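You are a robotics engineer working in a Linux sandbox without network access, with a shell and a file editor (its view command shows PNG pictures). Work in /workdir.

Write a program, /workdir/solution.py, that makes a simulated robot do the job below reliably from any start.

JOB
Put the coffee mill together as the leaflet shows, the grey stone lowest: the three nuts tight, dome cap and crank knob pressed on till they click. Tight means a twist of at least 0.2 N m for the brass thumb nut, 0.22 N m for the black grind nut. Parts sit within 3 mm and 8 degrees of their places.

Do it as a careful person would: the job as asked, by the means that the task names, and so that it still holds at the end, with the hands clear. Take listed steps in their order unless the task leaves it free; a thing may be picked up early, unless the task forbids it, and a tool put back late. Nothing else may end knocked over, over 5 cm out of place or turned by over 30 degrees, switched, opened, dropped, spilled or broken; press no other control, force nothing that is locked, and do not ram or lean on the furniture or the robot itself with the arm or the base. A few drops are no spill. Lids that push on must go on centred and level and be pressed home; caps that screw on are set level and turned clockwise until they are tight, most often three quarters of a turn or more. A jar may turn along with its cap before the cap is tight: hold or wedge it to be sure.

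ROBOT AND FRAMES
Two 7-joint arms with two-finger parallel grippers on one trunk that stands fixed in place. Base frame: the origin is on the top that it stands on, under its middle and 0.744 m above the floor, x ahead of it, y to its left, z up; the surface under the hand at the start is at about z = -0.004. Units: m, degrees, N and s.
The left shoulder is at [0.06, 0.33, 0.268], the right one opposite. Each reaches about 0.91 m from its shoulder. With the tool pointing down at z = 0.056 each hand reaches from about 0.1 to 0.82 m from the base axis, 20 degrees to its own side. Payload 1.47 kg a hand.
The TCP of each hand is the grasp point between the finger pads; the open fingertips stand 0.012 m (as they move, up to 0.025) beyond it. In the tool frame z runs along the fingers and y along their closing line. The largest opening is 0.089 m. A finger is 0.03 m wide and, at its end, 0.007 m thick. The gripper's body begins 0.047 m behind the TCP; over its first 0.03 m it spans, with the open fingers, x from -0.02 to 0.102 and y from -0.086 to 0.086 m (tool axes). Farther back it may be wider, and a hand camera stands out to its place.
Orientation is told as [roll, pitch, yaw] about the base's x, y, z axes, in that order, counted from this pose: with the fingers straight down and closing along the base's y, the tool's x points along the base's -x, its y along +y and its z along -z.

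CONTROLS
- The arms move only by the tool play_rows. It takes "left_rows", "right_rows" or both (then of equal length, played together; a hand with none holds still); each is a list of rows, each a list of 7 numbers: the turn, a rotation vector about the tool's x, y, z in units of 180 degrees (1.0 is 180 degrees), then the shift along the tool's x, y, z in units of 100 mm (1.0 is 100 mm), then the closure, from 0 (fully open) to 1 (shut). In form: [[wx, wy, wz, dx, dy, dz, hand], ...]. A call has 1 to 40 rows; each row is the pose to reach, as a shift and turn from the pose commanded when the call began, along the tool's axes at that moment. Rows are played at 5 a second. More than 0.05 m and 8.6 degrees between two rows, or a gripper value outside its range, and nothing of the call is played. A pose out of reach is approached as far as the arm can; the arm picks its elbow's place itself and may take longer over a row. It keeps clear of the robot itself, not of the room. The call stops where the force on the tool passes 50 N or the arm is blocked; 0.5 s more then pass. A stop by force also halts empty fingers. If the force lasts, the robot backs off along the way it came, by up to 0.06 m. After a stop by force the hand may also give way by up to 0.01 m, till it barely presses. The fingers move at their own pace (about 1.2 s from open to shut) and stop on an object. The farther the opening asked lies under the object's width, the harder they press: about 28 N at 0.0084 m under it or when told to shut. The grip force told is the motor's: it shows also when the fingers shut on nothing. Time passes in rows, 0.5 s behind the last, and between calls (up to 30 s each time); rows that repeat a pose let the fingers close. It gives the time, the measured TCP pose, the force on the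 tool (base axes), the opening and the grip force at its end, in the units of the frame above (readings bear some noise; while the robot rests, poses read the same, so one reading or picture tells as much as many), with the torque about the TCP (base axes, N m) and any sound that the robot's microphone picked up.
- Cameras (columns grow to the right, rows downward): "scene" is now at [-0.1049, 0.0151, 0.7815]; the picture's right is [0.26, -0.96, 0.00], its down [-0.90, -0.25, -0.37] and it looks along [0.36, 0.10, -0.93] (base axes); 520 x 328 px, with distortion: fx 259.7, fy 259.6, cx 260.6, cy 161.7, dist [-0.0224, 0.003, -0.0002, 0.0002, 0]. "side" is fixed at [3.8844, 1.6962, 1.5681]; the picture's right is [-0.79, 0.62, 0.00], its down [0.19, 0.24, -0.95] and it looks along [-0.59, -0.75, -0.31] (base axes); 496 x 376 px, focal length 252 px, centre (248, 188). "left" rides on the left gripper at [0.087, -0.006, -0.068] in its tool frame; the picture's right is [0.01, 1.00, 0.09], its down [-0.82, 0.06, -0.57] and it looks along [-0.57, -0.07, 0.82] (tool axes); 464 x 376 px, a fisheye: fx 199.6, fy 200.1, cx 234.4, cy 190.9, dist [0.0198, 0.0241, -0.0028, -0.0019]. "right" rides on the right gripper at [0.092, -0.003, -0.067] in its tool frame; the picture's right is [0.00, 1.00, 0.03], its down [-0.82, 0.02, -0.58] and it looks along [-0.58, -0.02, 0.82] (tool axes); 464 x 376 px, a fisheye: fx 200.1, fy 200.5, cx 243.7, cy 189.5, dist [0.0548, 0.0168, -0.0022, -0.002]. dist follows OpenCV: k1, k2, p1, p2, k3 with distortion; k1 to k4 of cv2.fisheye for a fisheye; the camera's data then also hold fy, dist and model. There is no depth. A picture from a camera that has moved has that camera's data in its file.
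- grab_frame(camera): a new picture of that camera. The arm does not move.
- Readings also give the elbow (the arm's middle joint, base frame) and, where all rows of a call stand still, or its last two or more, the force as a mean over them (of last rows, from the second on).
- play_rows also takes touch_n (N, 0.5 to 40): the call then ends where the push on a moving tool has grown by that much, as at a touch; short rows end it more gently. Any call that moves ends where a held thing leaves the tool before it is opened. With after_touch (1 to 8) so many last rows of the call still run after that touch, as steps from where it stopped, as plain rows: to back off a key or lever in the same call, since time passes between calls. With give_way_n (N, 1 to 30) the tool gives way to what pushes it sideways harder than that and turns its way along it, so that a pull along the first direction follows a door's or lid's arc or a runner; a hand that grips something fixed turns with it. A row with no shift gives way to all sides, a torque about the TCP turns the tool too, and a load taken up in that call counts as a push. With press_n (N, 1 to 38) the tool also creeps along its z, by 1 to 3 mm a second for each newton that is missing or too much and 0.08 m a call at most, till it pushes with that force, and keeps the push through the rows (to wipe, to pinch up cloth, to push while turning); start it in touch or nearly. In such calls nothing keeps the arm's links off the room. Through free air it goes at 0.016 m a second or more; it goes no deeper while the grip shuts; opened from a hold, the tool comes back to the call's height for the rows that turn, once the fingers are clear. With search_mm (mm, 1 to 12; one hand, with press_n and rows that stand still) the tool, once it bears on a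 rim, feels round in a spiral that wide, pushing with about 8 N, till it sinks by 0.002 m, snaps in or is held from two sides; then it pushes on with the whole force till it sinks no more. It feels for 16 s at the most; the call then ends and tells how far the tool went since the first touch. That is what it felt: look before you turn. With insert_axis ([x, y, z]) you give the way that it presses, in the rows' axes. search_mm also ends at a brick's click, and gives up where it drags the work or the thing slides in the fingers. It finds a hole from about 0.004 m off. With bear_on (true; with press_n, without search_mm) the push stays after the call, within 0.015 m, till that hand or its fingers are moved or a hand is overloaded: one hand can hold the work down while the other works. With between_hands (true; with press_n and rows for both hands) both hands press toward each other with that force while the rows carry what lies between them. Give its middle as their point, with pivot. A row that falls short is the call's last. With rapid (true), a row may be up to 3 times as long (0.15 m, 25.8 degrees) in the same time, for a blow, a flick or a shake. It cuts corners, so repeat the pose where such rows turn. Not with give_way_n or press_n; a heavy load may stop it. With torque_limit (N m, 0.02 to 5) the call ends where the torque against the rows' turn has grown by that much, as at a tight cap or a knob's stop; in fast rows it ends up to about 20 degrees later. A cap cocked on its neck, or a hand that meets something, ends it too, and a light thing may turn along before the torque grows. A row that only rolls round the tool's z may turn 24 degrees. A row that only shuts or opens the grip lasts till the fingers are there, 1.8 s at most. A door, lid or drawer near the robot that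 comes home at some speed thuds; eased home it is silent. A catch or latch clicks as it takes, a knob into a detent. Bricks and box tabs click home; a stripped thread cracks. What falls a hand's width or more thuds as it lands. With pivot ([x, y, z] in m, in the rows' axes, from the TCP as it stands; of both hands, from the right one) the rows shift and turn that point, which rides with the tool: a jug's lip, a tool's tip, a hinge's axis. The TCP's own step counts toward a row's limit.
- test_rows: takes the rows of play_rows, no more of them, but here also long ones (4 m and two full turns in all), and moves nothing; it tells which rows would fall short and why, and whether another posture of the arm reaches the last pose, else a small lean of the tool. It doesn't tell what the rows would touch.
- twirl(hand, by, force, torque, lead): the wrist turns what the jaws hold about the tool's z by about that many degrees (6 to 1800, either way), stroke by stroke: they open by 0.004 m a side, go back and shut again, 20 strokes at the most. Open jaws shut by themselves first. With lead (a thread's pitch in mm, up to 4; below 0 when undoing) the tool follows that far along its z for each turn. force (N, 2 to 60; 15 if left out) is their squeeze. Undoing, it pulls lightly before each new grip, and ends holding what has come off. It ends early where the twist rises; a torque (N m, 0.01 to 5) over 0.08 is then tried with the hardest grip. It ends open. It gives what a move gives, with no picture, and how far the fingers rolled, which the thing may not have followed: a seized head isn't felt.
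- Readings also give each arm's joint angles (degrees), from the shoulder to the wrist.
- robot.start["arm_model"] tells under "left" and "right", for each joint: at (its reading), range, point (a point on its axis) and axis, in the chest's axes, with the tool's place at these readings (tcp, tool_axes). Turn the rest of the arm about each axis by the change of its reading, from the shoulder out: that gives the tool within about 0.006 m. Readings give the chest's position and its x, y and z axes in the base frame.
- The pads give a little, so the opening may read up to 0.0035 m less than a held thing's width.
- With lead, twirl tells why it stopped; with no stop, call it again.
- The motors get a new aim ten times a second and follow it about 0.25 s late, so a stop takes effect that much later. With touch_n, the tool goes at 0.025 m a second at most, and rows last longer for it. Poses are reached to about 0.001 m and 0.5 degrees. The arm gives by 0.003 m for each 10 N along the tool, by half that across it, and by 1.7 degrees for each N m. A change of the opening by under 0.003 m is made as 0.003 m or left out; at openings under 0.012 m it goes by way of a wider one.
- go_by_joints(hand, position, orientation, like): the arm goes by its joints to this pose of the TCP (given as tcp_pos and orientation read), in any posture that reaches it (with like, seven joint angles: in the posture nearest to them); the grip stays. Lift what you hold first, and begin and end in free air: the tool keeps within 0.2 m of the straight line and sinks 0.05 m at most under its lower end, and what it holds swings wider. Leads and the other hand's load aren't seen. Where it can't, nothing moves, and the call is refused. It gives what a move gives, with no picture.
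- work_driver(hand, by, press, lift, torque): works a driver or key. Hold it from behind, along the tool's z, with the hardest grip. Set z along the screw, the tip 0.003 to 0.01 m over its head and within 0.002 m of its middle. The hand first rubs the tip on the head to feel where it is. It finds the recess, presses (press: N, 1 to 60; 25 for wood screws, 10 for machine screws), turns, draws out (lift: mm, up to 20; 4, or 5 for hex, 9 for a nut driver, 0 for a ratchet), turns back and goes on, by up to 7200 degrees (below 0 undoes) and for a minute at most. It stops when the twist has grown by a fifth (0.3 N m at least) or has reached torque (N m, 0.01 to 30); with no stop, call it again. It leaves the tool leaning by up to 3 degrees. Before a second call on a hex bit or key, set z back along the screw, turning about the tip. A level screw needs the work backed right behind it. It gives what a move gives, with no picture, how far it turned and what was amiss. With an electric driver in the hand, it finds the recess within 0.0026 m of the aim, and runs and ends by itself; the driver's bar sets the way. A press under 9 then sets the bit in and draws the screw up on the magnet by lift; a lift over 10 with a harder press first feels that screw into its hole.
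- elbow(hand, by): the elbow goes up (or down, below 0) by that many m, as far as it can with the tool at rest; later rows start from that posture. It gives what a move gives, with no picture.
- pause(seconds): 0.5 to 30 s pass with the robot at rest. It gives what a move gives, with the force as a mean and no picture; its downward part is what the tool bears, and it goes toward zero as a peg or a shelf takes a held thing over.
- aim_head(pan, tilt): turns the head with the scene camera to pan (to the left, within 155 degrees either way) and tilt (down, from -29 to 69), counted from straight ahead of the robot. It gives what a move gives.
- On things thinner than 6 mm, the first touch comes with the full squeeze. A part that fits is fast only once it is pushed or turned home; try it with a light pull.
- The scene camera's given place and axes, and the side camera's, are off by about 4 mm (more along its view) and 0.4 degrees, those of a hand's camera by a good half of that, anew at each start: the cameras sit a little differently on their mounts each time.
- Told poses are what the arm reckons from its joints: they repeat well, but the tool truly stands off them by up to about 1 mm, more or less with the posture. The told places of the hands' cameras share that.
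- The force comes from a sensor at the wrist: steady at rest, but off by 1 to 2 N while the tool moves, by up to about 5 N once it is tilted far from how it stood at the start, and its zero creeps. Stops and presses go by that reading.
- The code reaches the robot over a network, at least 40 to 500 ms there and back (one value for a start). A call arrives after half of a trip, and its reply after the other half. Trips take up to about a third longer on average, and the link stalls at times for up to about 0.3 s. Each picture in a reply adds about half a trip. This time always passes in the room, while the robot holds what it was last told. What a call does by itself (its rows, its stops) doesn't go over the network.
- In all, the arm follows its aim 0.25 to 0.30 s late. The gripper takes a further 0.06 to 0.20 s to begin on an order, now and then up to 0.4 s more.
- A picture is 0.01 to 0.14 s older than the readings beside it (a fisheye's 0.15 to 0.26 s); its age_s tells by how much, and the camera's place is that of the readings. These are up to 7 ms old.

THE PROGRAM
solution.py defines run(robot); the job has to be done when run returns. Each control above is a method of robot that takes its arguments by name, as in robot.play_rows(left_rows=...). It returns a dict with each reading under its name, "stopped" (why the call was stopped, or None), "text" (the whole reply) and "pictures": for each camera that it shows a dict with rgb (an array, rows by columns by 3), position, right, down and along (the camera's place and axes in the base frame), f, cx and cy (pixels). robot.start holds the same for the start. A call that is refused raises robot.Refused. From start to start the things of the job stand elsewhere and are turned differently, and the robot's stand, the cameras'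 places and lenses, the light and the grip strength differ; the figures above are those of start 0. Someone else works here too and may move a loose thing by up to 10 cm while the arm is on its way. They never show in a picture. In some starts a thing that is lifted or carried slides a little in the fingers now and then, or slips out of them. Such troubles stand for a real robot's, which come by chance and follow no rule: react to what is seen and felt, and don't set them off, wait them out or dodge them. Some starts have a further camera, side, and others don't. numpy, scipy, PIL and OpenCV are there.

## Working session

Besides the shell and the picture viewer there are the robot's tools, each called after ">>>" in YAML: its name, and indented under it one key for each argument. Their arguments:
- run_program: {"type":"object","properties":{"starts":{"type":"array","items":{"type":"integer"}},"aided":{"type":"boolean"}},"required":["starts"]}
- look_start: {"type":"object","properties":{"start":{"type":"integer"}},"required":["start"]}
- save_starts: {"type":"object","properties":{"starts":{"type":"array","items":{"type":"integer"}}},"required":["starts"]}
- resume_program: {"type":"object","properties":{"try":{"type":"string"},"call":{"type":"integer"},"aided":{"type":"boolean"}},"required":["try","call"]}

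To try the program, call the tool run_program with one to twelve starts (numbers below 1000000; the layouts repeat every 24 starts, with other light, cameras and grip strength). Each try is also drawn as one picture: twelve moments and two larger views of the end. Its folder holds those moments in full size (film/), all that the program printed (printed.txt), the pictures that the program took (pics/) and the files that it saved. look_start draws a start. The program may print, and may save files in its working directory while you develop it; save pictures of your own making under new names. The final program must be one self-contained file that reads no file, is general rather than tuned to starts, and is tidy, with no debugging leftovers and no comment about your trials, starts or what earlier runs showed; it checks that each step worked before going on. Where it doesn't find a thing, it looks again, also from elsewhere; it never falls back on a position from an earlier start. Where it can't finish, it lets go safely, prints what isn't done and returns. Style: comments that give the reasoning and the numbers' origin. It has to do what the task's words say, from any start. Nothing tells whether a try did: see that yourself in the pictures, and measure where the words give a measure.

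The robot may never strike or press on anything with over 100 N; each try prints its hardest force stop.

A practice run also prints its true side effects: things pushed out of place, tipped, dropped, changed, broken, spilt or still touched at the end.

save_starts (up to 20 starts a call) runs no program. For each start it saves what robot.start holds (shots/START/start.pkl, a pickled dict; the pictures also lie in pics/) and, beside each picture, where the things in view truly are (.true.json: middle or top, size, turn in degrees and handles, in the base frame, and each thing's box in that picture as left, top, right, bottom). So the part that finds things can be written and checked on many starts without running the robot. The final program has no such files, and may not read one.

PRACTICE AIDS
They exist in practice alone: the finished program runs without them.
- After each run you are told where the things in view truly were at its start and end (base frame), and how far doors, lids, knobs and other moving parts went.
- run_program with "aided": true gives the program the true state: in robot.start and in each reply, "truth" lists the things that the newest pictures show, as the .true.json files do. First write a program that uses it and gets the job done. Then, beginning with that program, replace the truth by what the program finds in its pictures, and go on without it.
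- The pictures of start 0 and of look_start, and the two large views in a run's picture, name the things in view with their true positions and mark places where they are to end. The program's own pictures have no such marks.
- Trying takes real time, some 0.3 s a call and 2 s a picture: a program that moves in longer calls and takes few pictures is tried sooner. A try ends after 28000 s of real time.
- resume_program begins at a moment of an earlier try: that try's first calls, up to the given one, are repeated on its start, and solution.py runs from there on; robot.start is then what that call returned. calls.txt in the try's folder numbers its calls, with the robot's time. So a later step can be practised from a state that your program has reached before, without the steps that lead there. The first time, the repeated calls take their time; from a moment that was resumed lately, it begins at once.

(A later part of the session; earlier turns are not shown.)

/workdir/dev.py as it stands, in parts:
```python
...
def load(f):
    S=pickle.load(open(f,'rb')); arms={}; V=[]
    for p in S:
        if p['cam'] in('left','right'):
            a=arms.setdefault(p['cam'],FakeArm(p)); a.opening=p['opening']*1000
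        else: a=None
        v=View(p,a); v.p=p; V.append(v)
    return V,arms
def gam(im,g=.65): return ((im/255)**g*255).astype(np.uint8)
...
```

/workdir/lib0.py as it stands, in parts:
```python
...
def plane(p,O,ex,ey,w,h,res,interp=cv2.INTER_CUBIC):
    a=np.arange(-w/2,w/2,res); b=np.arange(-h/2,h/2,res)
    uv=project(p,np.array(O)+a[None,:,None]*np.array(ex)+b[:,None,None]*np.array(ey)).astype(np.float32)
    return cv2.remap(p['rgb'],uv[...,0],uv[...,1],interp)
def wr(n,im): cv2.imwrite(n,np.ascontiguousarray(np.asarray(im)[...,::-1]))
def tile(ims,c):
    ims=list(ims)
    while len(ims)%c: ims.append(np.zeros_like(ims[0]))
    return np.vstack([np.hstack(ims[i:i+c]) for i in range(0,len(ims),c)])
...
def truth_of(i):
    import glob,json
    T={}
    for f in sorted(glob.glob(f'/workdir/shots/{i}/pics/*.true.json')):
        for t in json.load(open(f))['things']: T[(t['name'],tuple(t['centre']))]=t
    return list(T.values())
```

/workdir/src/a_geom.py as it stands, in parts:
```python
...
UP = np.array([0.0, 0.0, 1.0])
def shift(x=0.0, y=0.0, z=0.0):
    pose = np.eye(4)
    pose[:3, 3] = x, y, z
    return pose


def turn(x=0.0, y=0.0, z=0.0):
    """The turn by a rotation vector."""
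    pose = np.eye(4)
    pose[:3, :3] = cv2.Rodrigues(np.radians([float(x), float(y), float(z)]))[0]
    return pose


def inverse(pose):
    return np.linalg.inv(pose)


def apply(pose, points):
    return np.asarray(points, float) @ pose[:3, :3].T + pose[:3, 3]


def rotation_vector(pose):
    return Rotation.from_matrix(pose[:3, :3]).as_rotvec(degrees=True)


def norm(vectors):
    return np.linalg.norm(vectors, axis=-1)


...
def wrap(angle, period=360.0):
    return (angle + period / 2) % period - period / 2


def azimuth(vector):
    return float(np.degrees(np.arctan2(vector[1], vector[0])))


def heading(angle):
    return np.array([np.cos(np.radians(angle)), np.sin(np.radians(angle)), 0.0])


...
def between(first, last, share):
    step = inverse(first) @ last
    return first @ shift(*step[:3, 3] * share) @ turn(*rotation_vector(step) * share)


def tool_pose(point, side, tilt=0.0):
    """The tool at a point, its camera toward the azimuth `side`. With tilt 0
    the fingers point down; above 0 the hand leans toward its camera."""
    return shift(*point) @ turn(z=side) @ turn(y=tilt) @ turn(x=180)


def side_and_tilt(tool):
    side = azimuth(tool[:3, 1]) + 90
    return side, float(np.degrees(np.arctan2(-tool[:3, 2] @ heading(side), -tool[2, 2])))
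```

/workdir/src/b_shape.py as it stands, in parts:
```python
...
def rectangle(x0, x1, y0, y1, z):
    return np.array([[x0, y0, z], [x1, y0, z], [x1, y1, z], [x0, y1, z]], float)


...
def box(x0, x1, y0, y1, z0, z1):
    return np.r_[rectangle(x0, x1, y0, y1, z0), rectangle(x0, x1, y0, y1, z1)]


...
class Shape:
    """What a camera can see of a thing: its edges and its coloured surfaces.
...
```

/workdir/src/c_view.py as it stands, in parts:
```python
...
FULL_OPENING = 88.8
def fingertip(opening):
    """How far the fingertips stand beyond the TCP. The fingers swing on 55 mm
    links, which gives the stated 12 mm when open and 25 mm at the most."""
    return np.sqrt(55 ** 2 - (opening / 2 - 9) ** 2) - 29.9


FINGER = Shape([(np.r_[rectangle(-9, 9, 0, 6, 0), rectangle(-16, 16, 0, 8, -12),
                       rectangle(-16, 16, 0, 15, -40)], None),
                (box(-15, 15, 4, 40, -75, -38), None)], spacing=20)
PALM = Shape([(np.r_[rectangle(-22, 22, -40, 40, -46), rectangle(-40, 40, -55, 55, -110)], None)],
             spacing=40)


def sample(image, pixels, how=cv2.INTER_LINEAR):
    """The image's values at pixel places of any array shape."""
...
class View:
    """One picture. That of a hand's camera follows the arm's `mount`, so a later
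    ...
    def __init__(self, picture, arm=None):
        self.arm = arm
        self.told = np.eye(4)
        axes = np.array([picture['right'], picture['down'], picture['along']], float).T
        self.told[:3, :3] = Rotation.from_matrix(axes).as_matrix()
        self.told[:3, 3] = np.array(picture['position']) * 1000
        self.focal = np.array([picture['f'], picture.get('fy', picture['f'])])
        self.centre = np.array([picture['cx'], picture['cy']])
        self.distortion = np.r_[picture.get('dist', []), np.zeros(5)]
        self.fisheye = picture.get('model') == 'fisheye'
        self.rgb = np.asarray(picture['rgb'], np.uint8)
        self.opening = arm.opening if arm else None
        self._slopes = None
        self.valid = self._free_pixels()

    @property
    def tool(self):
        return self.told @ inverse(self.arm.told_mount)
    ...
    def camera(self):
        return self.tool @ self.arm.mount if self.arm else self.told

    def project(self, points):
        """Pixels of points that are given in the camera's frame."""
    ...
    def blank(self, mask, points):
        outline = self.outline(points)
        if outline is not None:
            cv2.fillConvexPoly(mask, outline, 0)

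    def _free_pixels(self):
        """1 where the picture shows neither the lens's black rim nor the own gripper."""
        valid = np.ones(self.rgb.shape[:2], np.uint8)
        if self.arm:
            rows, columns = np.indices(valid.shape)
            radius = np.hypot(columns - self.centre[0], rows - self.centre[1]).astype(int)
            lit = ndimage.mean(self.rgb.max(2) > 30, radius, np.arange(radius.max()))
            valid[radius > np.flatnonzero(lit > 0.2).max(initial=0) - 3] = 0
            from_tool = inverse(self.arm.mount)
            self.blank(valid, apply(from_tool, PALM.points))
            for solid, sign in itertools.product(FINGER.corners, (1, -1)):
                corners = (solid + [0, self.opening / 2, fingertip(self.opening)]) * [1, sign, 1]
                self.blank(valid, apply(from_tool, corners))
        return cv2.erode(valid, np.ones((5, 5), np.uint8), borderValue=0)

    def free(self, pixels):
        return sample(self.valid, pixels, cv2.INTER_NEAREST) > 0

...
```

View /workdir/v/a.png

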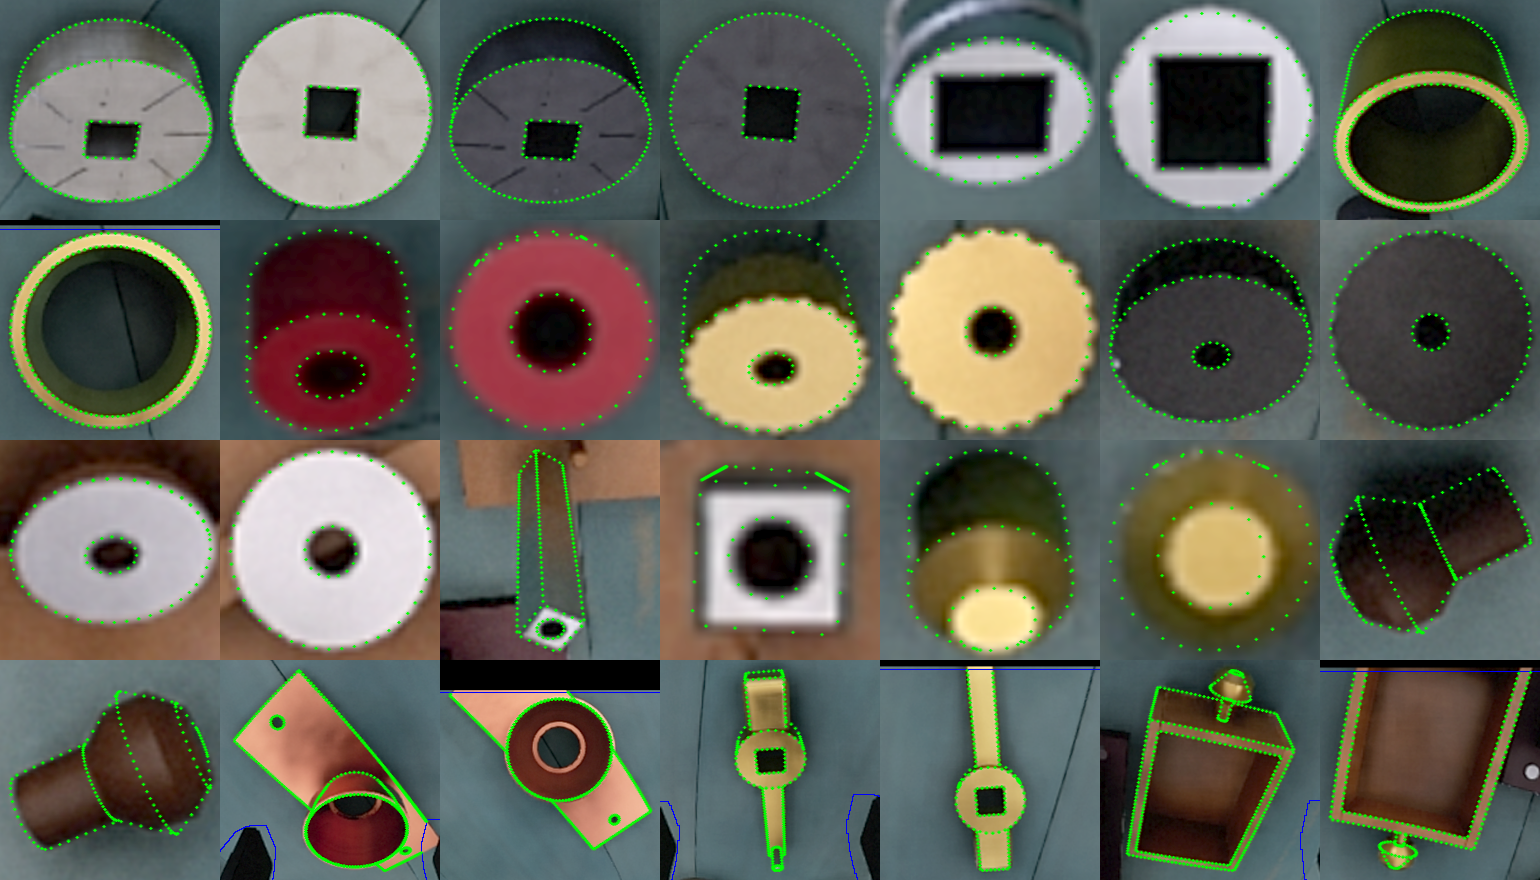

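>>> run_program:
  starts: [13]
  aided: true

```text
start 13: the program ran to its end; ended at 67 s after 43 calls; force stops 0; side effects: none; picture: runs/007_start13/film.png
truly, at the start (base frame, m): grounds drawer middle [0.449, 0.181, 0.012], turned 174.0 degrees; grey bed stone middle [0.362, 0.251, 0.004], turned 77.0 degrees; white runner stone middle [0.251, 0.25, 0.004], turned -66.0 degrees; square drive sleeve middle [0.242, -0.075, 0.042], turned 142.0 degrees; stone casing middle [0.406, 0.327, 0.014], turned -112.0 degrees; copper hopper middle [0.548, 0.433, 0.014], turned -83.0 degrees; feed worm middle [0.379, 0.443, 0.02], turned 173.0 degrees; mill crank middle [0.291, 0.379, 0.006], turned -77.0 degrees; thrust washer middle [0.224, -0.138, 0.013], turned -83.0 degrees; red spacer middle [0.219, 0.16, 0.002], turned -18.0 degrees; brass thumb nut middle [0.38, -0.213, 0.003], turned 147.0 degrees; brass thumb nut middle [0.448, -0.195, 0.003], turned 64.0 degrees; black grind nut middle [0.398, -0.304, 0.002], turned -38.0 degrees; dome cap middle [0.609, -0.18, 0.004], turned -12.0 degrees; crank knob middle [0.46, -0.083, 0.009], turned -127.0 degrees; leaflet middle [0.685, 0.098, 0.123], turned -81.0 degrees
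truly, at the end (base frame, m): grounds drawer middle [0.449, 0.181, 0.012], turned 174.0 degrees; grey bed stone middle [0.362, 0.251, 0.004], turned 77.0 degrees; white runner stone middle [0.251, 0.25, 0.004], turned -66.0 degrees; square drive sleeve middle [0.242, -0.075, 0.042], turned 142.0 degrees; stone casing middle [0.406, 0.327, 0.014], turned -112.0 degrees; copper hopper middle [0.548, 0.433, 0.014], turned -83.0 degrees; feed worm middle [0.379, 0.443, 0.02], turned 173.0 degrees; mill crank middle [0.291, 0.379, 0.006], turned -77.0 degrees; thrust washer middle [0.224, -0.138, 0.013], turned -83.0 degrees; red spacer middle [0.219, 0.16, 0.002], turned -18.0 degrees; brass thumb nut middle [0.38, -0.213, 0.003], turned 147.0 degrees; brass thumb nut middle [0.448, -0.195, 0.003], turned 64.0 degrees; black grind nut middle [0.398, -0.304, 0.002], turned -38.0 degrees; dome cap middle [0.609, -0.18, 0.004], turned -12.0 degrees; crank knob middle [0.46, -0.083, 0.009], turned -127.0 degrees; coffee pot middle [0.688, -0.438, 0.095], turned -153.0 degrees
}}
{'stopped': None, 'text': 'every row is in reach', 'every row is in reach': '', 'truth': [{'name': 'grounds drawer', 'centre': [0.449, 0.181, 0.012], 'size': [0.056, 0.096, 0.033], 'yaw': 174.0, 'tilt': 0, 'foot_top_z': [-0.004, 0.029]}, {'name': 'grey bed stone', 'centre': [0.362, 0.251, 0.004], 'size': [0.048, 0.048, 0.016], 'yaw': 77.0, 'tilt': 0, 'foot_top_z': [-0.004, 0.012]}, {'name': 'white runner stone', 'centre': [0.251, 0.25, 0.004], 'size': [0.048, 0.048, 0.016], 'yaw': -66.0, 'tilt': 0, 'foot_top_z': [-0.004, 0.012]}, {'name': 'square drive sleeve', 'centre': [0.242, -0.075, 0.042], 'size': [0.012, 0.012, 0.077], 'yaw': 142.0, 'tilt': 0, 'foot_top_z': [0.004, 0.081]}, {'name': 'stone casing',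 'centre': [0.406, 0.327, 0.014], 'size': [0.057, 0.057, 0.036], 'yaw': -112.0, 'tilt': 0, 'foot_top_z': [-0.004, 0.032]}, {'name': 'copper hopper', 'centre': [0.548, 0.433, 0.014], 'size': [0.159, 0.057, 0.036], 'yaw': -83.0, 'tilt': 0, 'foot_top_z': [-0.004, 0.032]}, {'name': 'feed worm', 'centre': [0.379, 0.443, 0.02], 'size': [0.021, 0.021, 0.048], 'yaw': 173.0, 'tilt': 0, 'foot_top_z': [-0.004, 0.044]}, {'name': 'mill crank', 'centre': [0.291, 0.379, 0.006], 'size': [0.119, 0.03, 0.021], 'yaw': -77.0, 'tilt': 0, 'foot_top_z': [-0.004, 0.017]}, {'name': 'thrust washer', 'centre': [0.224, -0.138, 0.013], 'size': [0.024, 0.024, 0.003], 'yaw': -83.0, 'tilt': 0, 'foot_top_z': [0.012, 0.015]}, {'name': 'red spacer', 'centre': [0.219, 0.16, 0.002], 'size': [0.016, 0.016, 0.012], 'yaw': -18.0, 'tilt': 0, 'foot_top_z': [-0.004, 0.008]}, {'name': 'brass thumb nut', 'centre': [0.38, -0.213, 0.003], 'size': [0.025, 0.025, 0.015], 'yaw': 147.0, 'tilt': 0, 'foot_top_z': [-0.004, 0.011]}, {'name': 'brass thumb nut', 'centre': [0.448, -0.195, 0.003], 'size': [0.025, 0.025, 0.015], 'yaw': 64.0, 'tilt': 0, 'foot_top_z': [-0.004, 0.011]}, {'name': 'black grind nut', 'centre': [0.398, -0.304, 0.002], 'size': [0.036, 0.036, 0.013], 'yaw': -38.0, 'tilt': 0, 'foot_top_z': [-0.004, 0.009]}, {'name': 'crank knob', 'centre': [0.46, -0.083, 0.009], 'size': [0.028, 0.028, 0.038], 'yaw': -127.0, 'tilt': 78, 'foot_top_z': [-0.009, 0.026]}, {'name': 'coffee pot', 'centre': [0.688, -0.438, 0.095], 'size': [0.152, 0.094, 0.198], 'yaw': -153.0, 'tilt': 0, 'foot_top_z': [-0.004, 0.194], 'handles': [[0.627, -0.469, 0.114]]}, {'name': 'parts board', 'centre': [0.219, -0.184, 0.009], 'size': [0.249, 0.08, 0.026], 'yaw': -96.0, 'tilt': 0, 'foot_top_z': [-0.004, 0.022]}], 'pictures': {}}
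```

```bash
cd /workdir; cut -c1-520 runs/007_start13/printed.txt | grep -v '^left_\|^right_'; cat > t2.py <<'E'
from lib0 import *
S=pickle.load(open('runs/007_start13/shots.pkl','rb'))
g=lambda im:((im/255)**.6*255).astype(np.uint8)
def grid(im):
    im=im.copy(); c=im.shape[0]//2; d=im.shape[1]//2
    for k in range(-10,11):
        for l in range(-10,11): cv2.circle(im,(d+40*k,c+40*l),1 if k*(l-5) else 2,(0,255,0),-1)
    return im
G=[p for p in S if p['tag']=='g']
wr('v/a.png',tile([grid(g(plane(G[i],[0.35,0.22,0.4],[1,0,0],[0,0,-1],.26,.28,1/2000))) for i in (1,3,5)],3))
E
python3 t2.py
```

```text
4.2 [29.7, -26.1, 1.8, 120.3, 0.5, 85.9, 31.2] [0.3501, 0.1497, 0.3599] None
8.5 [30.5, -26.2, 1.1, 120.4, 0.4, 85.7, 31.2] [0.35, -0.1497, 0.3601] None
clock: 8.5
lef
0.25 15.9 0.0668 0.0
0.5 17.1 0.0449 0.1
0.6 18.5 0.036 0.0
0.7 19.6 0.0268 0.0
0.8 20.8 0.018 0.2
0.85 22.0 0.0127 0.0
0.9 23.1 0.0079 0.1
1.0 24.3 0.0 22.6
0.5 30.6 0.0439
0 32.5 0.0888
move right [ 0.53  -0.33   0.012] -> [ 0.5296 -0.3299  0.0197] stopped in row 4 (right hand): the force on the tool changed by as much as was asked; the commanded pose now lies on the row's line, as far along as the tool got
47.3 [-0.4, 0.3, 0.8] ["right joints allow a turn about the tool's z of", 'stopped in row 4 (right hand)']
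move right [ 0.53  -0.33   0.012] -> [ 0.53 -0.33  0.02] stopped in row 8 (right hand): the force on the tool changed by as much as was asked; the commanded pose now lies on the row's line, as far along as the tool got
50.4 [-0.1, 0.2, 0.6] ["right joints allow a turn about the tool's z of", 'stopped in row 8 (right hand)']
move right [ 0.53  -0.33   0.012] -> [ 0.5299 -0.3294  0.0199] stopped in row 12 (right hand): the force on the tool changed by as much as was asked; the commanded pose now lies on the row's line, as far along as the tool got
54.3 [-0.2, 0.0, 0.0] ["right joints allow a turn about the tool's z of", 'stopped in row 12 (right hand)']
move right [ 0.53  -0.33   0.012] -> [ 0.5299 -0.3303  0.0199] stopped in row 22 (right hand): the force on the tool changed by as much as was asked; the commanded pose now lies on the row's line, as far along as the tool got
60.3 [0.2, 0.0, -0.4] ["right joints allow a turn about the tool's z of", 'stopped in row 22 (right hand)']
clock: 60.3
clock: 62.7
[0.5303, -0.3305, 0.0198] [-4.7, 0.1, 9.2]
move right [ 0.53 -0.33  0.1 ] -> [ 0.5298 -0.3297  0.0958] None
[0.5298, -0.3297, 0.0958] [-0.1, 0.1, -180.0]
{'stopped': None, 'text': 'right hand would fall short: row 2, 3 (row 2: the arm is stretched; short by 0.149 m and 0.0 degrees; another posture of the arm reaches the last pose)', 'right hand would fall short': 'row 2, 3 (row 2: the arm is stretched; short by 0.149 m and 0.0 degrees; another posture of the arm reaches the last pose)', 'truth': [{'name': 'grounds drawer', 'centre': [0.449, 0.181, 0.012], 'size': [0.056, 0.096, 0.033], 'yaw': 174.0, 'tilt': 0, 'foot_top_z': [-0.004, 0.029]}, {'name': 'grey bed stone
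{'stopped': None, 'text': 'every row is in reach', 'every row is in reach': '', 'truth': [{'name': 'grounds drawer', 'centre': [0.449, 0.181, 0.012], 'size': [0.056, 0.096, 0.033], 'yaw': 174.0, 'tilt': 0, 'foot_top_z': [-0.004, 0.029]}, {'name': 'grey bed stone', 'centre': [0.362, 0.251, 0.004], 'size': [0.048, 0.048, 0.016], 'yaw': 77.0, 'tilt': 0, 'foot_top_z': [-0.004, 0.012]}, {'name': 'white runner stone', 'centre': [0.251, 0.25, 0.004], 'size': [0.048, 0.048, 0.016], 'yaw': -66.0, 'tilt': 0, 'foot_top_z': [-
```

View /workdir/v/a.png

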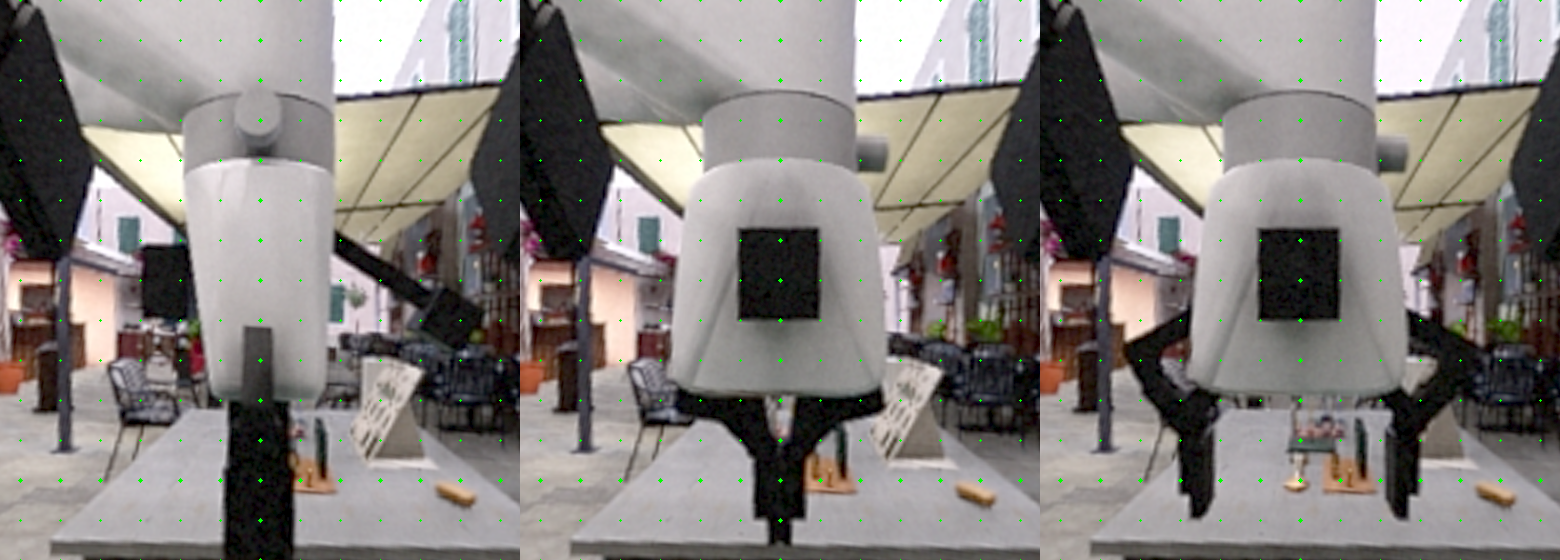

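```bash
cd /workdir
cat > src/d_arm.py <<'E'
from c_view import *  # DEV

# ----------------------------------------------------------------------------
# The arms
# ----------------------------------------------------------------------------


class Trouble(Exception):
    """A step did not work out; it may be tried again."""


class Arm:
    """One arm with its gripper and camera, kept with its elbow up."""

    # From robot.start["arm_model"]: shoulder to elbow and elbow to wrist (each bent
    # away from its joint's axis), the wrist's side offset, and wrist to TCP.
    UPPER_ARM, FOREARM, FOREARM_BEND, WRIST_OFFSET, HAND = 297.7, 351.2, 12.75, 76.0, 247.0
    GIVE_ALONG, GIVE_ACROSS = 0.3, 0.15  # mm for each newton, as stated

    def __init__(self, robot, name):
        self.robot, self.name = robot, name
        self.outward = 1 if name == 'left' else -1
        self.shoulder = np.array([60.0, 330.0 * self.outward, 268.0])
        self.reply = robot.pause(seconds=0.5)
        self.closure = 1.0 if self.reading('grip_force') > 5 else 1 - self.opening / FULL_OPENING
        self.told_mount = inverse(self.tool) @ View(self._picture()).told
        self.mount = self.told_mount.copy()
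        self.force_zero = self.reading('wrist_force')
        self.sounds = []

    def reading(self, name):
        return np.array(self.reply[f'{self.name}_{name}'], float)

    @property
    def tool(self):
        roll, pitch, yaw = self.reading('orientation')
        return shift(*self.reading('tcp_pos') * 1000) @ turn(z=yaw) @ turn(y=pitch) @ turn(x=roll) @ turn(y=180)

    @property
    def opening(self):
        return float(self.reading('opening')) * 1000

    @property
    def force(self):
        return self.reading('wrist_force') - self.force_zero

    def call(self, control, **arguments):
        self.reply = getattr(self.robot, control)(**arguments)
        log_call(self, control, arguments)  # DEV
        return self.reply['stopped']

    def _picture(self):
        return self.robot.grab_frame(camera=self.name)['pictures'][self.name]

    def look(self):
        self.call('pause', seconds=0.5)  # a picture is up to 0.26 s older than its readings
        return log_view(View(self._picture(), self))  # DEV
        return View(self._picture(), self)

    def polar(self, tool):
        """A pose as bearing and distance from the shoulder, height, wrist turn and tilt.
        A straight line in these keeps the wrist inside its range."""
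        offset = tool[:3, 3] - self.shoulder
        side, tilt = side_and_tilt(tool)
        return np.array([azimuth(offset), norm(offset[:2]), tool[2, 3], wrap(side - azimuth(offset)), tilt])

    def from_polar(self, bearing, distance, height, twist, tilt):
        point = self.shoulder * [1, 1, 0] + heading(bearing) * distance + UP * height
        return tool_pose(point, bearing + twist, tilt)

    def play(self, poses, **options):
        """Plays poses as rows; returns why that stopped, or None."""
        for start in range(0, len(poses), 40):
            back = inverse(self.tool)
            rows = [[*rotation_vector(back @ pose) / 180, *(back @ pose)[:3, 3] / 100, self.closure]
                    for pose in poses[start:start + 40]]
            stopped = self.call('play_rows', **{f'{self.name}_rows': np.array(rows).tolist()}, **options)
            if stopped:
                return stopped
        return None

    def line(self, goal, step=30.0, start=None):
        start = self.tool if start is None else start
        change = inverse(start) @ goal
        count = int(max(norm(change[:3, 3]) / step, norm(rotation_vector(change)) / 8)) + 1
        return [between(start, goal, (k + 1) / count) for k in range(count)]

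    def unfold(self, goal):
        """Goes by the joints into the posture with the elbow straight above the arm's line."""
        bearing, _, _, twist, _ = self.polar(goal)
        angles = Rotation.from_matrix((goal @ turn(y=180))[:3, :3]).as_euler('xyz', degrees=True)
        return self.call('go_by_joints', hand=self.name, position=(goal[:3, 3] / 1000).tolist(),
                         orientation=angles.tolist(),
                         like=[-bearing * self.outward, -10, 0, 110, 0, 80, twist * self.outward])
E
cat >> src/a_geom.py <<'E'
from devlog import *  # DEV
E
cat > src/devlog.py <<'E'
import pickle, time, numpy as np
np.set_printoptions(suppress=True,linewidth=170,precision=2)
class L: n=0; views=0; tag=''; on=False; t0=time.time(); truth=None; calls=0
def log(*a):
    if L.on:
        with open('log.txt','a') as f: print(*a,file=f)
    else: print(*a)
class Counting:
    def __init__(s,r): s._r=r; s.start=r.start; s.Refused=r.Refused; L.on=True; L.t0=time.time(); L.calls=0; L.views=0
    def __getattr__(s,n):
        f=getattr(s._r,n)
        def g(**k):
            L.calls+=1; r=f(**k); L.truth=r.get('truth'); return r
        return g
KNOWN=('left','right','clock','chest','head')
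def log_call(arm,control,a):
    if control=='pause': return
    r=arm.reply; o={k:(len(v) if k.endswith('rows') else np.round(v,2).tolist() if not isinstance(v,str) else v) for k,v in a.items() if k not in('hand','like')}
    extra=[l for l in r['text'].split('\n') if not l.startswith(KNOWN) or l.startswith(('left hand','right hand'))]
    log(f"   #{L.calls} t{r['clock']} r{time.time()-L.t0:.0f} {control} {o} p{arm.tool[:3,3]} o{arm.reading('orientation')} w{arm.opening:.1f} g{arm.reading('grip_force')} F{arm.force} T{arm.reading('ft_torque')} j{arm.reading('joint angles').round().astype(int).tolist()}",' | '.join(extra))
def log_view(v):
    if L.on:
        with open('views.pkl','ab') as f:
            pickle.dump(dict(rgb=v.rgb,told=v.told,focal=v.focal,centre=v.centre,dist=v.distortion,opening=v.opening,arm=v.arm.name,told_mount=v.arm.told_mount,mount=v.arm.mount,tag=L.tag,truth=L.truth,call=L.calls),f)
        log(f'   #{L.calls} view {L.views} {v.arm.name} {L.tag}')
    v.number=L.views; L.views+=1
    return v
E
cat >> dev.py <<'E'
class A: pass
def loadv(run,sel=None):
    import glob
    f=open(glob.glob(f'/workdir/runs/{run:03d}_*/views.pkl')[0],'rb'); V=[]; arms={}; i=-1
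    while True:
        try: d=pickle.load(f); i+=1
        except EOFError: break
        if sel is not None and i not in sel: V.append(None); continue
        a=arms.setdefault(d['arm'],A()); a.name=d['arm']; a.told_mount=d['told_mount']; a.mount=d['mount']; a.opening=d['opening']; T=d['told']
        a.outward=1 if a.name=='left' else -1; a.shoulder=np.array([60,330.*a.outward,268])
        v=View(dict(rgb=d['rgb'],right=T[:3,0],down=T[:3,1],along=T[:3,2],position=T[:3,3]/1000,f=d['focal'][0],fy=d['focal'][1],cx=d['centre'][0],cy=d['centre'][1],dist=d['dist'][:4],model='fisheye'),a); v.d=d; v.number=i; V.append(v)
    return V,arms
E
cat > solution.py <<'E'
import sys; sys.path.insert(0,'/workdir/src')
from d_arm import *
def go(a,q):
    p=a.polar(a.tool); q=np.array(q,float); d=q-p
    n=int(max(norm([np.radians(d[0])*max(p[1],q[1]),d[1],d[2]])/40,np.hypot(d[0]+d[3],d[4])/7.5))+1
    a.play([a.from_polar(*(p+d*(k+1)/n)) for k in range(n)])
def run(robot):
    robot=Counting(robot)
    arms=[Arm(robot,n) for n in('left','right')]
    for a in arms: a.play(a.line(shift(z=max(0,400-a.tool[2,3]))@a.tool))
    for a in sorted(arms,key=lambda a:-a.tool[1,3]*a.outward):
        b=a.polar(a.tool)[0]
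        a.unfold(a.from_polar(max(b*a.outward,-10)*a.outward,400,420,0,0))
        go(a,[70*a.outward,420,420,0,0])
    for a in arms:
        for b,r in ((44,580),(16,580),(-12,580),(-38,580),(-58,300),(-10,300),(40,300),(90,300)):
            go(a,[b*a.outward,r,340,0,-25]); a.look()
        go(a,[70*a.outward,420,420,0,0])
    robot.grab_frame(camera='scene')
E
```

```text
(no output)
```

>>> run_program:
  starts: [0,4]
  aided: true

```text
start 0: the program ran to its end; ended at 82 s after 61 calls; force stops 0; side effects: none; picture: runs/008_start0/film.png
truly, at the start (base frame, m): grounds drawer middle [0.03, 0.137, 0.014], turned -44.0 degrees; grey bed stone middle [-0.015, -0.097, 0.005], turned 36.0 degrees; white runner stone middle [0.15, 0.463, 0.005], turned -73.0 degrees; square drive sleeve middle [0.235, 0.304, 0.046], turned 166.0 degrees; stone casing middle [0.107, -0.01, 0.015], turned 44.0 degrees; copper hopper middle [0.268, -0.067, 0.015], turned -117.0 degrees; feed worm middle [0.376, -0.14, 0.022], turned -53.0 degrees; mill crank middle [0.123, -0.184, 0.007], turned -41.0 degrees; thrust washer middle [0.256, 0.373, 0.015], turned 87.0 degrees; red spacer middle [0.41, 0.212, 0.003], turned 33.0 degrees; brass thumb nut middle [0.485, 0.557, 0.004], turned 91.0 degrees; brass thumb nut middle [0.335, 0.452, 0.004], turned 96.0 degrees; black grind nut middle [0.22, -0.278, 0.003], turned -83.0 degrees; dome cap middle [0.09, 0.219, 0.005], turned 165.0 degrees; crank knob middle [0.323, 0.198, 0.01], turned -141.0 degrees; parts board middle [0.255, 0.423, 0.01], turned 90.0 degrees
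truly, at the end (base frame, m): grounds drawer middle [0.03, 0.137, 0.014], turned -44.0 degrees; grey bed stone middle [-0.015, -0.097, 0.005], turned 36.0 degrees; white runner stone middle [0.15, 0.463, 0.005], turned -73.0 degrees; square drive sleeve middle [0.235, 0.304, 0.046], turned 166.0 degrees; stone casing middle [0.107, -0.01, 0.015], turned 44.0 degrees; copper hopper middle [0.268, -0.067, 0.015], turned -117.0 degrees; feed worm middle [0.376, -0.14, 0.022], turned -53.0 degrees; mill crank middle [0.123, -0.184, 0.007], turned -41.0 degrees; thrust washer middle [0.256, 0.373, 0.015], turned 87.0 degrees; red spacer middle [0.41, 0.212, 0.003], turned 33.0 degrees; brass thumb nut middle [0.485, 0.557, 0.004], turned 91.0 degrees; black grind nut middle [0.22, -0.278, 0.003], turned -83.0 degrees; dome cap middle [0.09, 0.219, 0.005], turned 165.0 degrees; crank knob middle [0.323, 0.198, 0.01], turned -141.0 degrees; corner post middle [0.011, -0.916, 0.066], turned 176.0 degrees

start 4: the program ran to its end; ended at 83 s after 61 calls; force stops 0; side effects: none; picture: runs/008_start4/film.png
truly, at the start (base frame, m): grounds drawer middle [0.246, 0.598, 0.008], turned 5.0 degrees; grey bed stone middle [0.392, 0.398, 0.0], turned -60.0 degrees; white runner stone middle [0.528, 0.359, 0.0], turned -157.0 degrees; square drive sleeve middle [0.277, 0.021, 0.038], turned 64.0 degrees; stone casing middle [0.13, 0.128, 0.01], turned 12.0 degrees; copper hopper middle [0.424, 0.546, 0.01], turned 49.0 degrees; feed worm middle [0.235, 0.358, 0.016], turned -148.0 degrees; mill crank middle [0.17, 0.248, 0.002], turned -173.0 degrees; thrust washer middle [0.283, -0.017, 0.009], turned 98.0 degrees; red spacer middle [0.407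, -0.082, -0.002], turned 64.0 degrees; brass thumb nut middle [0.391, 0.041, -0.001], turned -97.0 degrees; brass thumb nut middle [0.226, 0.124, 0.003], turned 85.0 degrees; black grind nut middle [0.091, 0.028, -0.002], turned -35.0 degrees; dome cap middle [0.215, 0.072, 0.0], turned -14.0 degrees; crank knob middle [0.458, 0.137, 0.005], turned -99.0 degrees; leaflet middle [0.626, 0.082, 0.121], turned -106.0 degrees
truly, at the end (base frame, m): grounds drawer middle [0.246, 0.598, 0.008], turned 5.0 degrees; grey bed stone middle [0.392, 0.398, 0.0], turned -60.0 degrees; white runner stone middle [0.528, 0.359, 0.0], turned -157.0 degrees; square drive sleeve middle [0.277, 0.021, 0.038], turned 64.0 degrees; stone casing middle [0.13, 0.128, 0.01], turned 12.0 degrees; copper hopper middle [0.424, 0.546, 0.01], turned 49.0 degrees; feed worm middle [0.235, 0.358, 0.016], turned -148.0 degrees; mill crank middle [0.17, 0.248, 0.002], turned -173.0 degrees; thrust washer middle [0.283, -0.017, 0.009], turned 98.0 degrees; red spacer middle [0.407, -0.082, -0.002], turned 64.0 degrees; brass thumb nut middle [0.391, 0.041, -0.001], turned -97.0 degrees; brass thumb nut middle [0.226, 0.124, 0.003], turned 85.0 degrees; black grind nut middle [0.091, 0.028, -0.002], turned -35.0 degrees; dome cap middle [0.215, 0.072, 0.0], turned -14.0 degrees; crank knob middle [0.458, 0.137, 0.005], turned -99.0 degrees
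```

```bash
cd /workdir; sed -n '3,24p;$p' runs/008_start4/log.txt | grep -v view| sed 's/ o\[.* j/ j/' | cut -c1-170; python3 -c "
import pickle,numpy as np
from lib0 import *
f=open('runs/008_start0/views.pkl','rb'); V=[pickle.load(f) for i in range(16)]
wr('v/a.png',tile([cv2.resize(v['rgb'],(390,316),interpolation=cv2.INTER_AREA) for v in V],4))"
```

```text
   #7 t8.1 r6 go_by_joints {'position': [0.43, 0.48, 0.42], 'orientation': [0.0, 0.0, -157.66]} p[430.5 481.8 419.9] j[-24, -12, 1, 98, 0, 94, 0] 
   #8 t10.5 r8 play_rows {'left_rows': 9} p[202.7 725.2 419.3] j[-44, -10, -23, 95, -4, 94, 3] 
   #9 t13.8 r10 go_by_joints {'position': [0.45, -0.26, 0.42], 'orientation': [0.0, -0.0, -170.0]} p[ 453.5 -260.5  419.8] j[12, -13, -2, 99, 0, 94, 0] 
   #10 t18.2 r13 play_rows {'right_rows': 15} p[ 204.8 -723.9  420.8] j[-24, -12, -39, 94, -7, 95, 7] 
   #11 t20.5 r14 play_rows {'left_rows': 8} p[478.4 732.8 339.4] j[-31, 1, -13, 106, 0, 48, 0] 
   #14 t23.9 r17 play_rows {'left_rows': 8} p[617.9 490.3 339.5] j[-16, 1, 0, 107, 0, 47, 0] 
   #17 t28.0 r20 play_rows {'left_rows': 8} p[627.  210.3 340.8] j[-2, 1, 14, 106, 0, 48, 0] 
   #20 t31.9 r24 play_rows {'left_rows': 7} p[517.2 -27.5 340.7] j[12, 1, 26, 106, -1, 48, 1] 
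   #23 t35.6 r27 play_rows {'left_rows': 9} p[218.3  75.3 338.6] j[32, -61, 16, 150, 22, 66, -20] 
   #26 t39.5 r30 play_rows {'left_rows': 7} p[355.5 277.7 340.4] j[1, -58, 6, 150, 8, 63, -6] 
   #29 t42.9 r33 play_rows {'left_rows': 7} p[289.1 522.8 340.3] j[-30, -58, -6, 150, -8, 63, 8] 
   #32 t46.8 r37 play_rows {'left_rows': 7} p[ 61.7 632.3 341.3] j[-61, -61, -17, 149, -24, 67, 22] 
   #35 t50.5 r40 play_rows {'left_rows': 6} p[201.  724.8 419.9] j[-42, -10, -25, 95, -4, 94, 3] 
   #36 t53.6 r41 play_rows {'right_rows': 8} p[ 474.9 -734.1  340.5] j[-14, 1, -30, 107, 0, 48, 0] 
   #60 t82.9 r64 play_rows {'right_rows': 6} p[ 203.1 -724.9  419.3] j[-26, -12, -38, 95, -7, 94, 6] 
```

View /workdir/v/a.png

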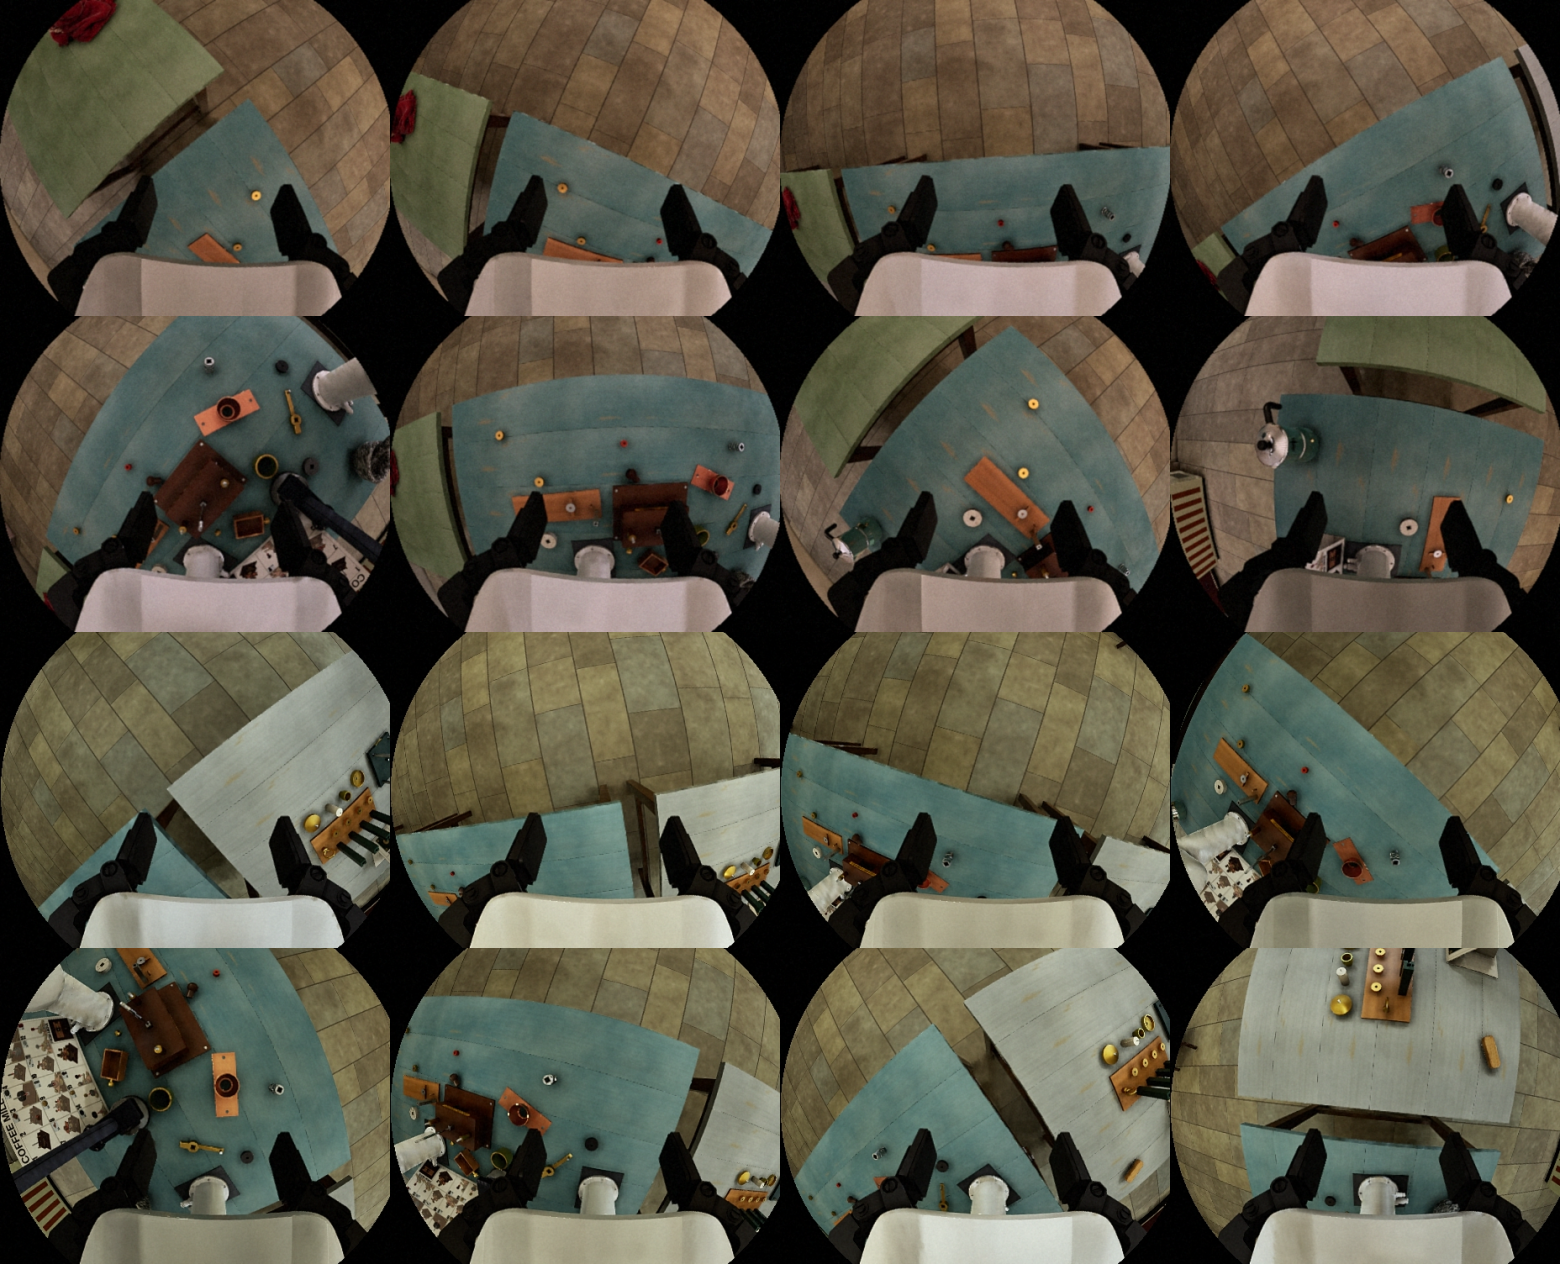

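```bash
cd /workdir; python3 - <<'E'
s=open('src/c_view.py').read()
s=s.replace('''FINGER = Shape([(np.r_[rectangle(-9, 9, 0, 6, 0), rectangle(-16, 16, 0, 8, -12),
                       rectangle(-16, 16, 0, 15, -40)], None),
                (box(-15, 15, 4, 40, -75, -38), None)], spacing=20)
PALM = Shape([(np.r_[rectangle(-22, 22, -40, 40, -46), rectangle(-40, 40, -55, 55, -110)], None)],
             spacing=40)
''','''def gripper_solids(opening):
    """The palm and the fingers in the tool frame, measured with the other hand's camera."""
    finger = (np.r_[rectangle(-10, 10, 0, 6, 0), rectangle(-16, 16, 0, 13, -12),
                    rectangle(-16, 16, 0, 15, -42)],
              np.r_[rectangle(-15, 15, 4, 15, -35), box(-15, 15, 4, 42, -75, -58)])
    palm = np.r_[rectangle(-20, 20, -48, 48, -46), rectangle(-27, 27, -55, 55, -52),
                 rectangle(-35, 35, -55, 55, -110)]
    return [palm] + [(solid + [0, opening / 2, fingertip(opening)]) * [1, sign, 1]
                     for solid in finger for sign in (1, -1)]
''')
s=s.replace('''            from_tool = inverse(self.arm.mount)
            self.blank(valid, apply(from_tool, PALM.points))
            for solid, sign in itertools.product(FINGER.corners, (1, -1)):
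                corners = (solid + [0, self.opening / 2, fingertip(self.opening)]) * [1, sign, 1]
                self.blank(valid, apply(from_tool, corners))
''','''            for solid in gripper_solids(self.opening):
                self.blank(valid, apply(inverse(self.arm.mount), solid))
''')
s=s.replace('''        self.valid = self._free_pixels()
''','''        self.valid = self._free_pixels()
        if arm:
            self.colour, self.table = self._colours()
''')
s=s.replace('''    def free(self, pixels):''','''    def _colours(self):
        """Per pixel (ln red/green, ln blue/green, ln brightness), and how much it looks
        like the blue-green table top. Each picture has its own cast and exposure: the
        gripper's white palm gives the one and the table the other."""
        logs = np.log(cv2.GaussianBlur(self.rgb.astype(np.float32), (0, 0), 0.7) + 10)
        colour = logs @ np.array([[1, -1, 0], [0, -1, 1], [0.4, 0.5, 0.1]], np.float32).T
        palm = np.array([(26, y, z) for y in range(-18, 19, 2) for z in (-58, -60, -62)])
        pixels = np.minimum(self.project(apply(inverse(self.arm.mount), palm)), len(colour) - 3)
        colour[..., :2] -= np.median(sample(colour, pixels), axis=0)[:2]
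        bluish = (self.valid > 0) & (colour[..., 0] < -0.12) & (colour[..., 1] > colour[..., 0] + 0.04)
        table = np.median(colour[bluish], axis=0) if bluish.sum() > 500 else np.array([-0.4, 0, 4.6])
        colour[..., 2] -= table[2]
        # 1 at the table's own tint and beyond, 0 at grey; other hues and deep shade count less.
        tint = table[:2] / (table[:2] @ table[:2])
        along, aside = colour[..., :2] @ tint, np.abs(colour[..., :2] @ [tint[1], -tint[0]])
        likeness = np.clip((along - 0.3) / 0.35, 0, 1) * np.clip((0.75 - aside) / 0.3, 0, 1)
        return colour, (likeness * np.clip((colour[..., 2] + 1.5) / 0.4, 0, 1)).astype(np.float32)

    def free(self, pixels):''')
open('src/c_view.py','w').write(s)
E
cat > t5.py <<'E'
from dev import *
V,arms=load('runs/006_start13/shots.pkl')
for k,m in pickle.load(open('mount13.pkl','rb')).items(): arms[k].mount=m
def plane(v,P,w,h,res):
    a=np.arange(-w/2,w/2,res); b=np.arange(-h/2,h/2,res); X=np.stack(np.broadcast_arrays(a[None],-b[:,None],0),-1)
    im=gam(sample(v.rgb,v.pixels(apply(P,X)),cv2.INTER_CUBIC)).copy()
    for x in range(-200,201,10):
        for y in range(-200,201,10): cv2.circle(im,(int((x+w/2)/res),int((y+h/2)/res)),1 if x*y else 2,(0,255,0),-1)
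    return im
if __name__=='__main__':
    B=shift(219,-184,4)@turn(z=-96)
    r1=np.hstack([plane(V[7],B,260,100,1/3),plane(V[22],B@shift(-65,0,0),130,50,1/6)])
    K=shift(460,-83.5,9)@turn(z=53)@turn(y=-12)
    C=shift(291,379,2)@turn(z=-77)@shift(-23.5)
    r2=np.hstack([plane(V[32],K,52,52,52/390),plane(V[42],shift(548,433,0)@turn(z=-83),78,78,.2),plane(V[45],C@shift(60,0,0),78,78,.2),plane(V[23],shift(380,-213,-4),39,39,.1)])
    wr('v/a.png',np.vstack([r1[:,:1560],r2[:,:1560]]))
    for i in range(24):
        T={t['name']:t for t in lib0.truth_of(i)}
        if 'parts board' in T:
            b=T['parts board']; s=T['copper hopper']['size'][0]/.16; P=inverse(shift(*b['centre'])@turn(z=b['yaw']))
            print(i,apply(P,T['square drive sleeve']['centre'])*1000/s,apply(P,T['thrust washer']['centre'])*1000/s)
E
python3 t5.py
```

```text
0 [-112.66   18.93   34.08] [-47.34  -0.95   4.73]
2 [-105.16   14.11   33.29] [-47.49  -0.24   3.7 ]
3 [-109.07   -0.58   34.15] [-50.41  -4.98   4.88]
15 [-91.05  -5.13  34.  ] [-52.47   0.61   5.  ]
16 [-90.27   6.36  34.08] [-47.42   3.8    4.73]
18 [-84.55   2.14  34.49] [-47.64   5.01   4.79]
20 [-92.76  -9.45  34.21] [-48.33  -1.17   5.03]
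21 [-109.42    9.6    34.08] [-47.87  -2.58   4.73]
22 [-118.03    7.01   33.29] [-50.75  -0.06   4.3 ]
23 [-86.66   1.23  33.79] [-51.26  -5.39   3.98]
```

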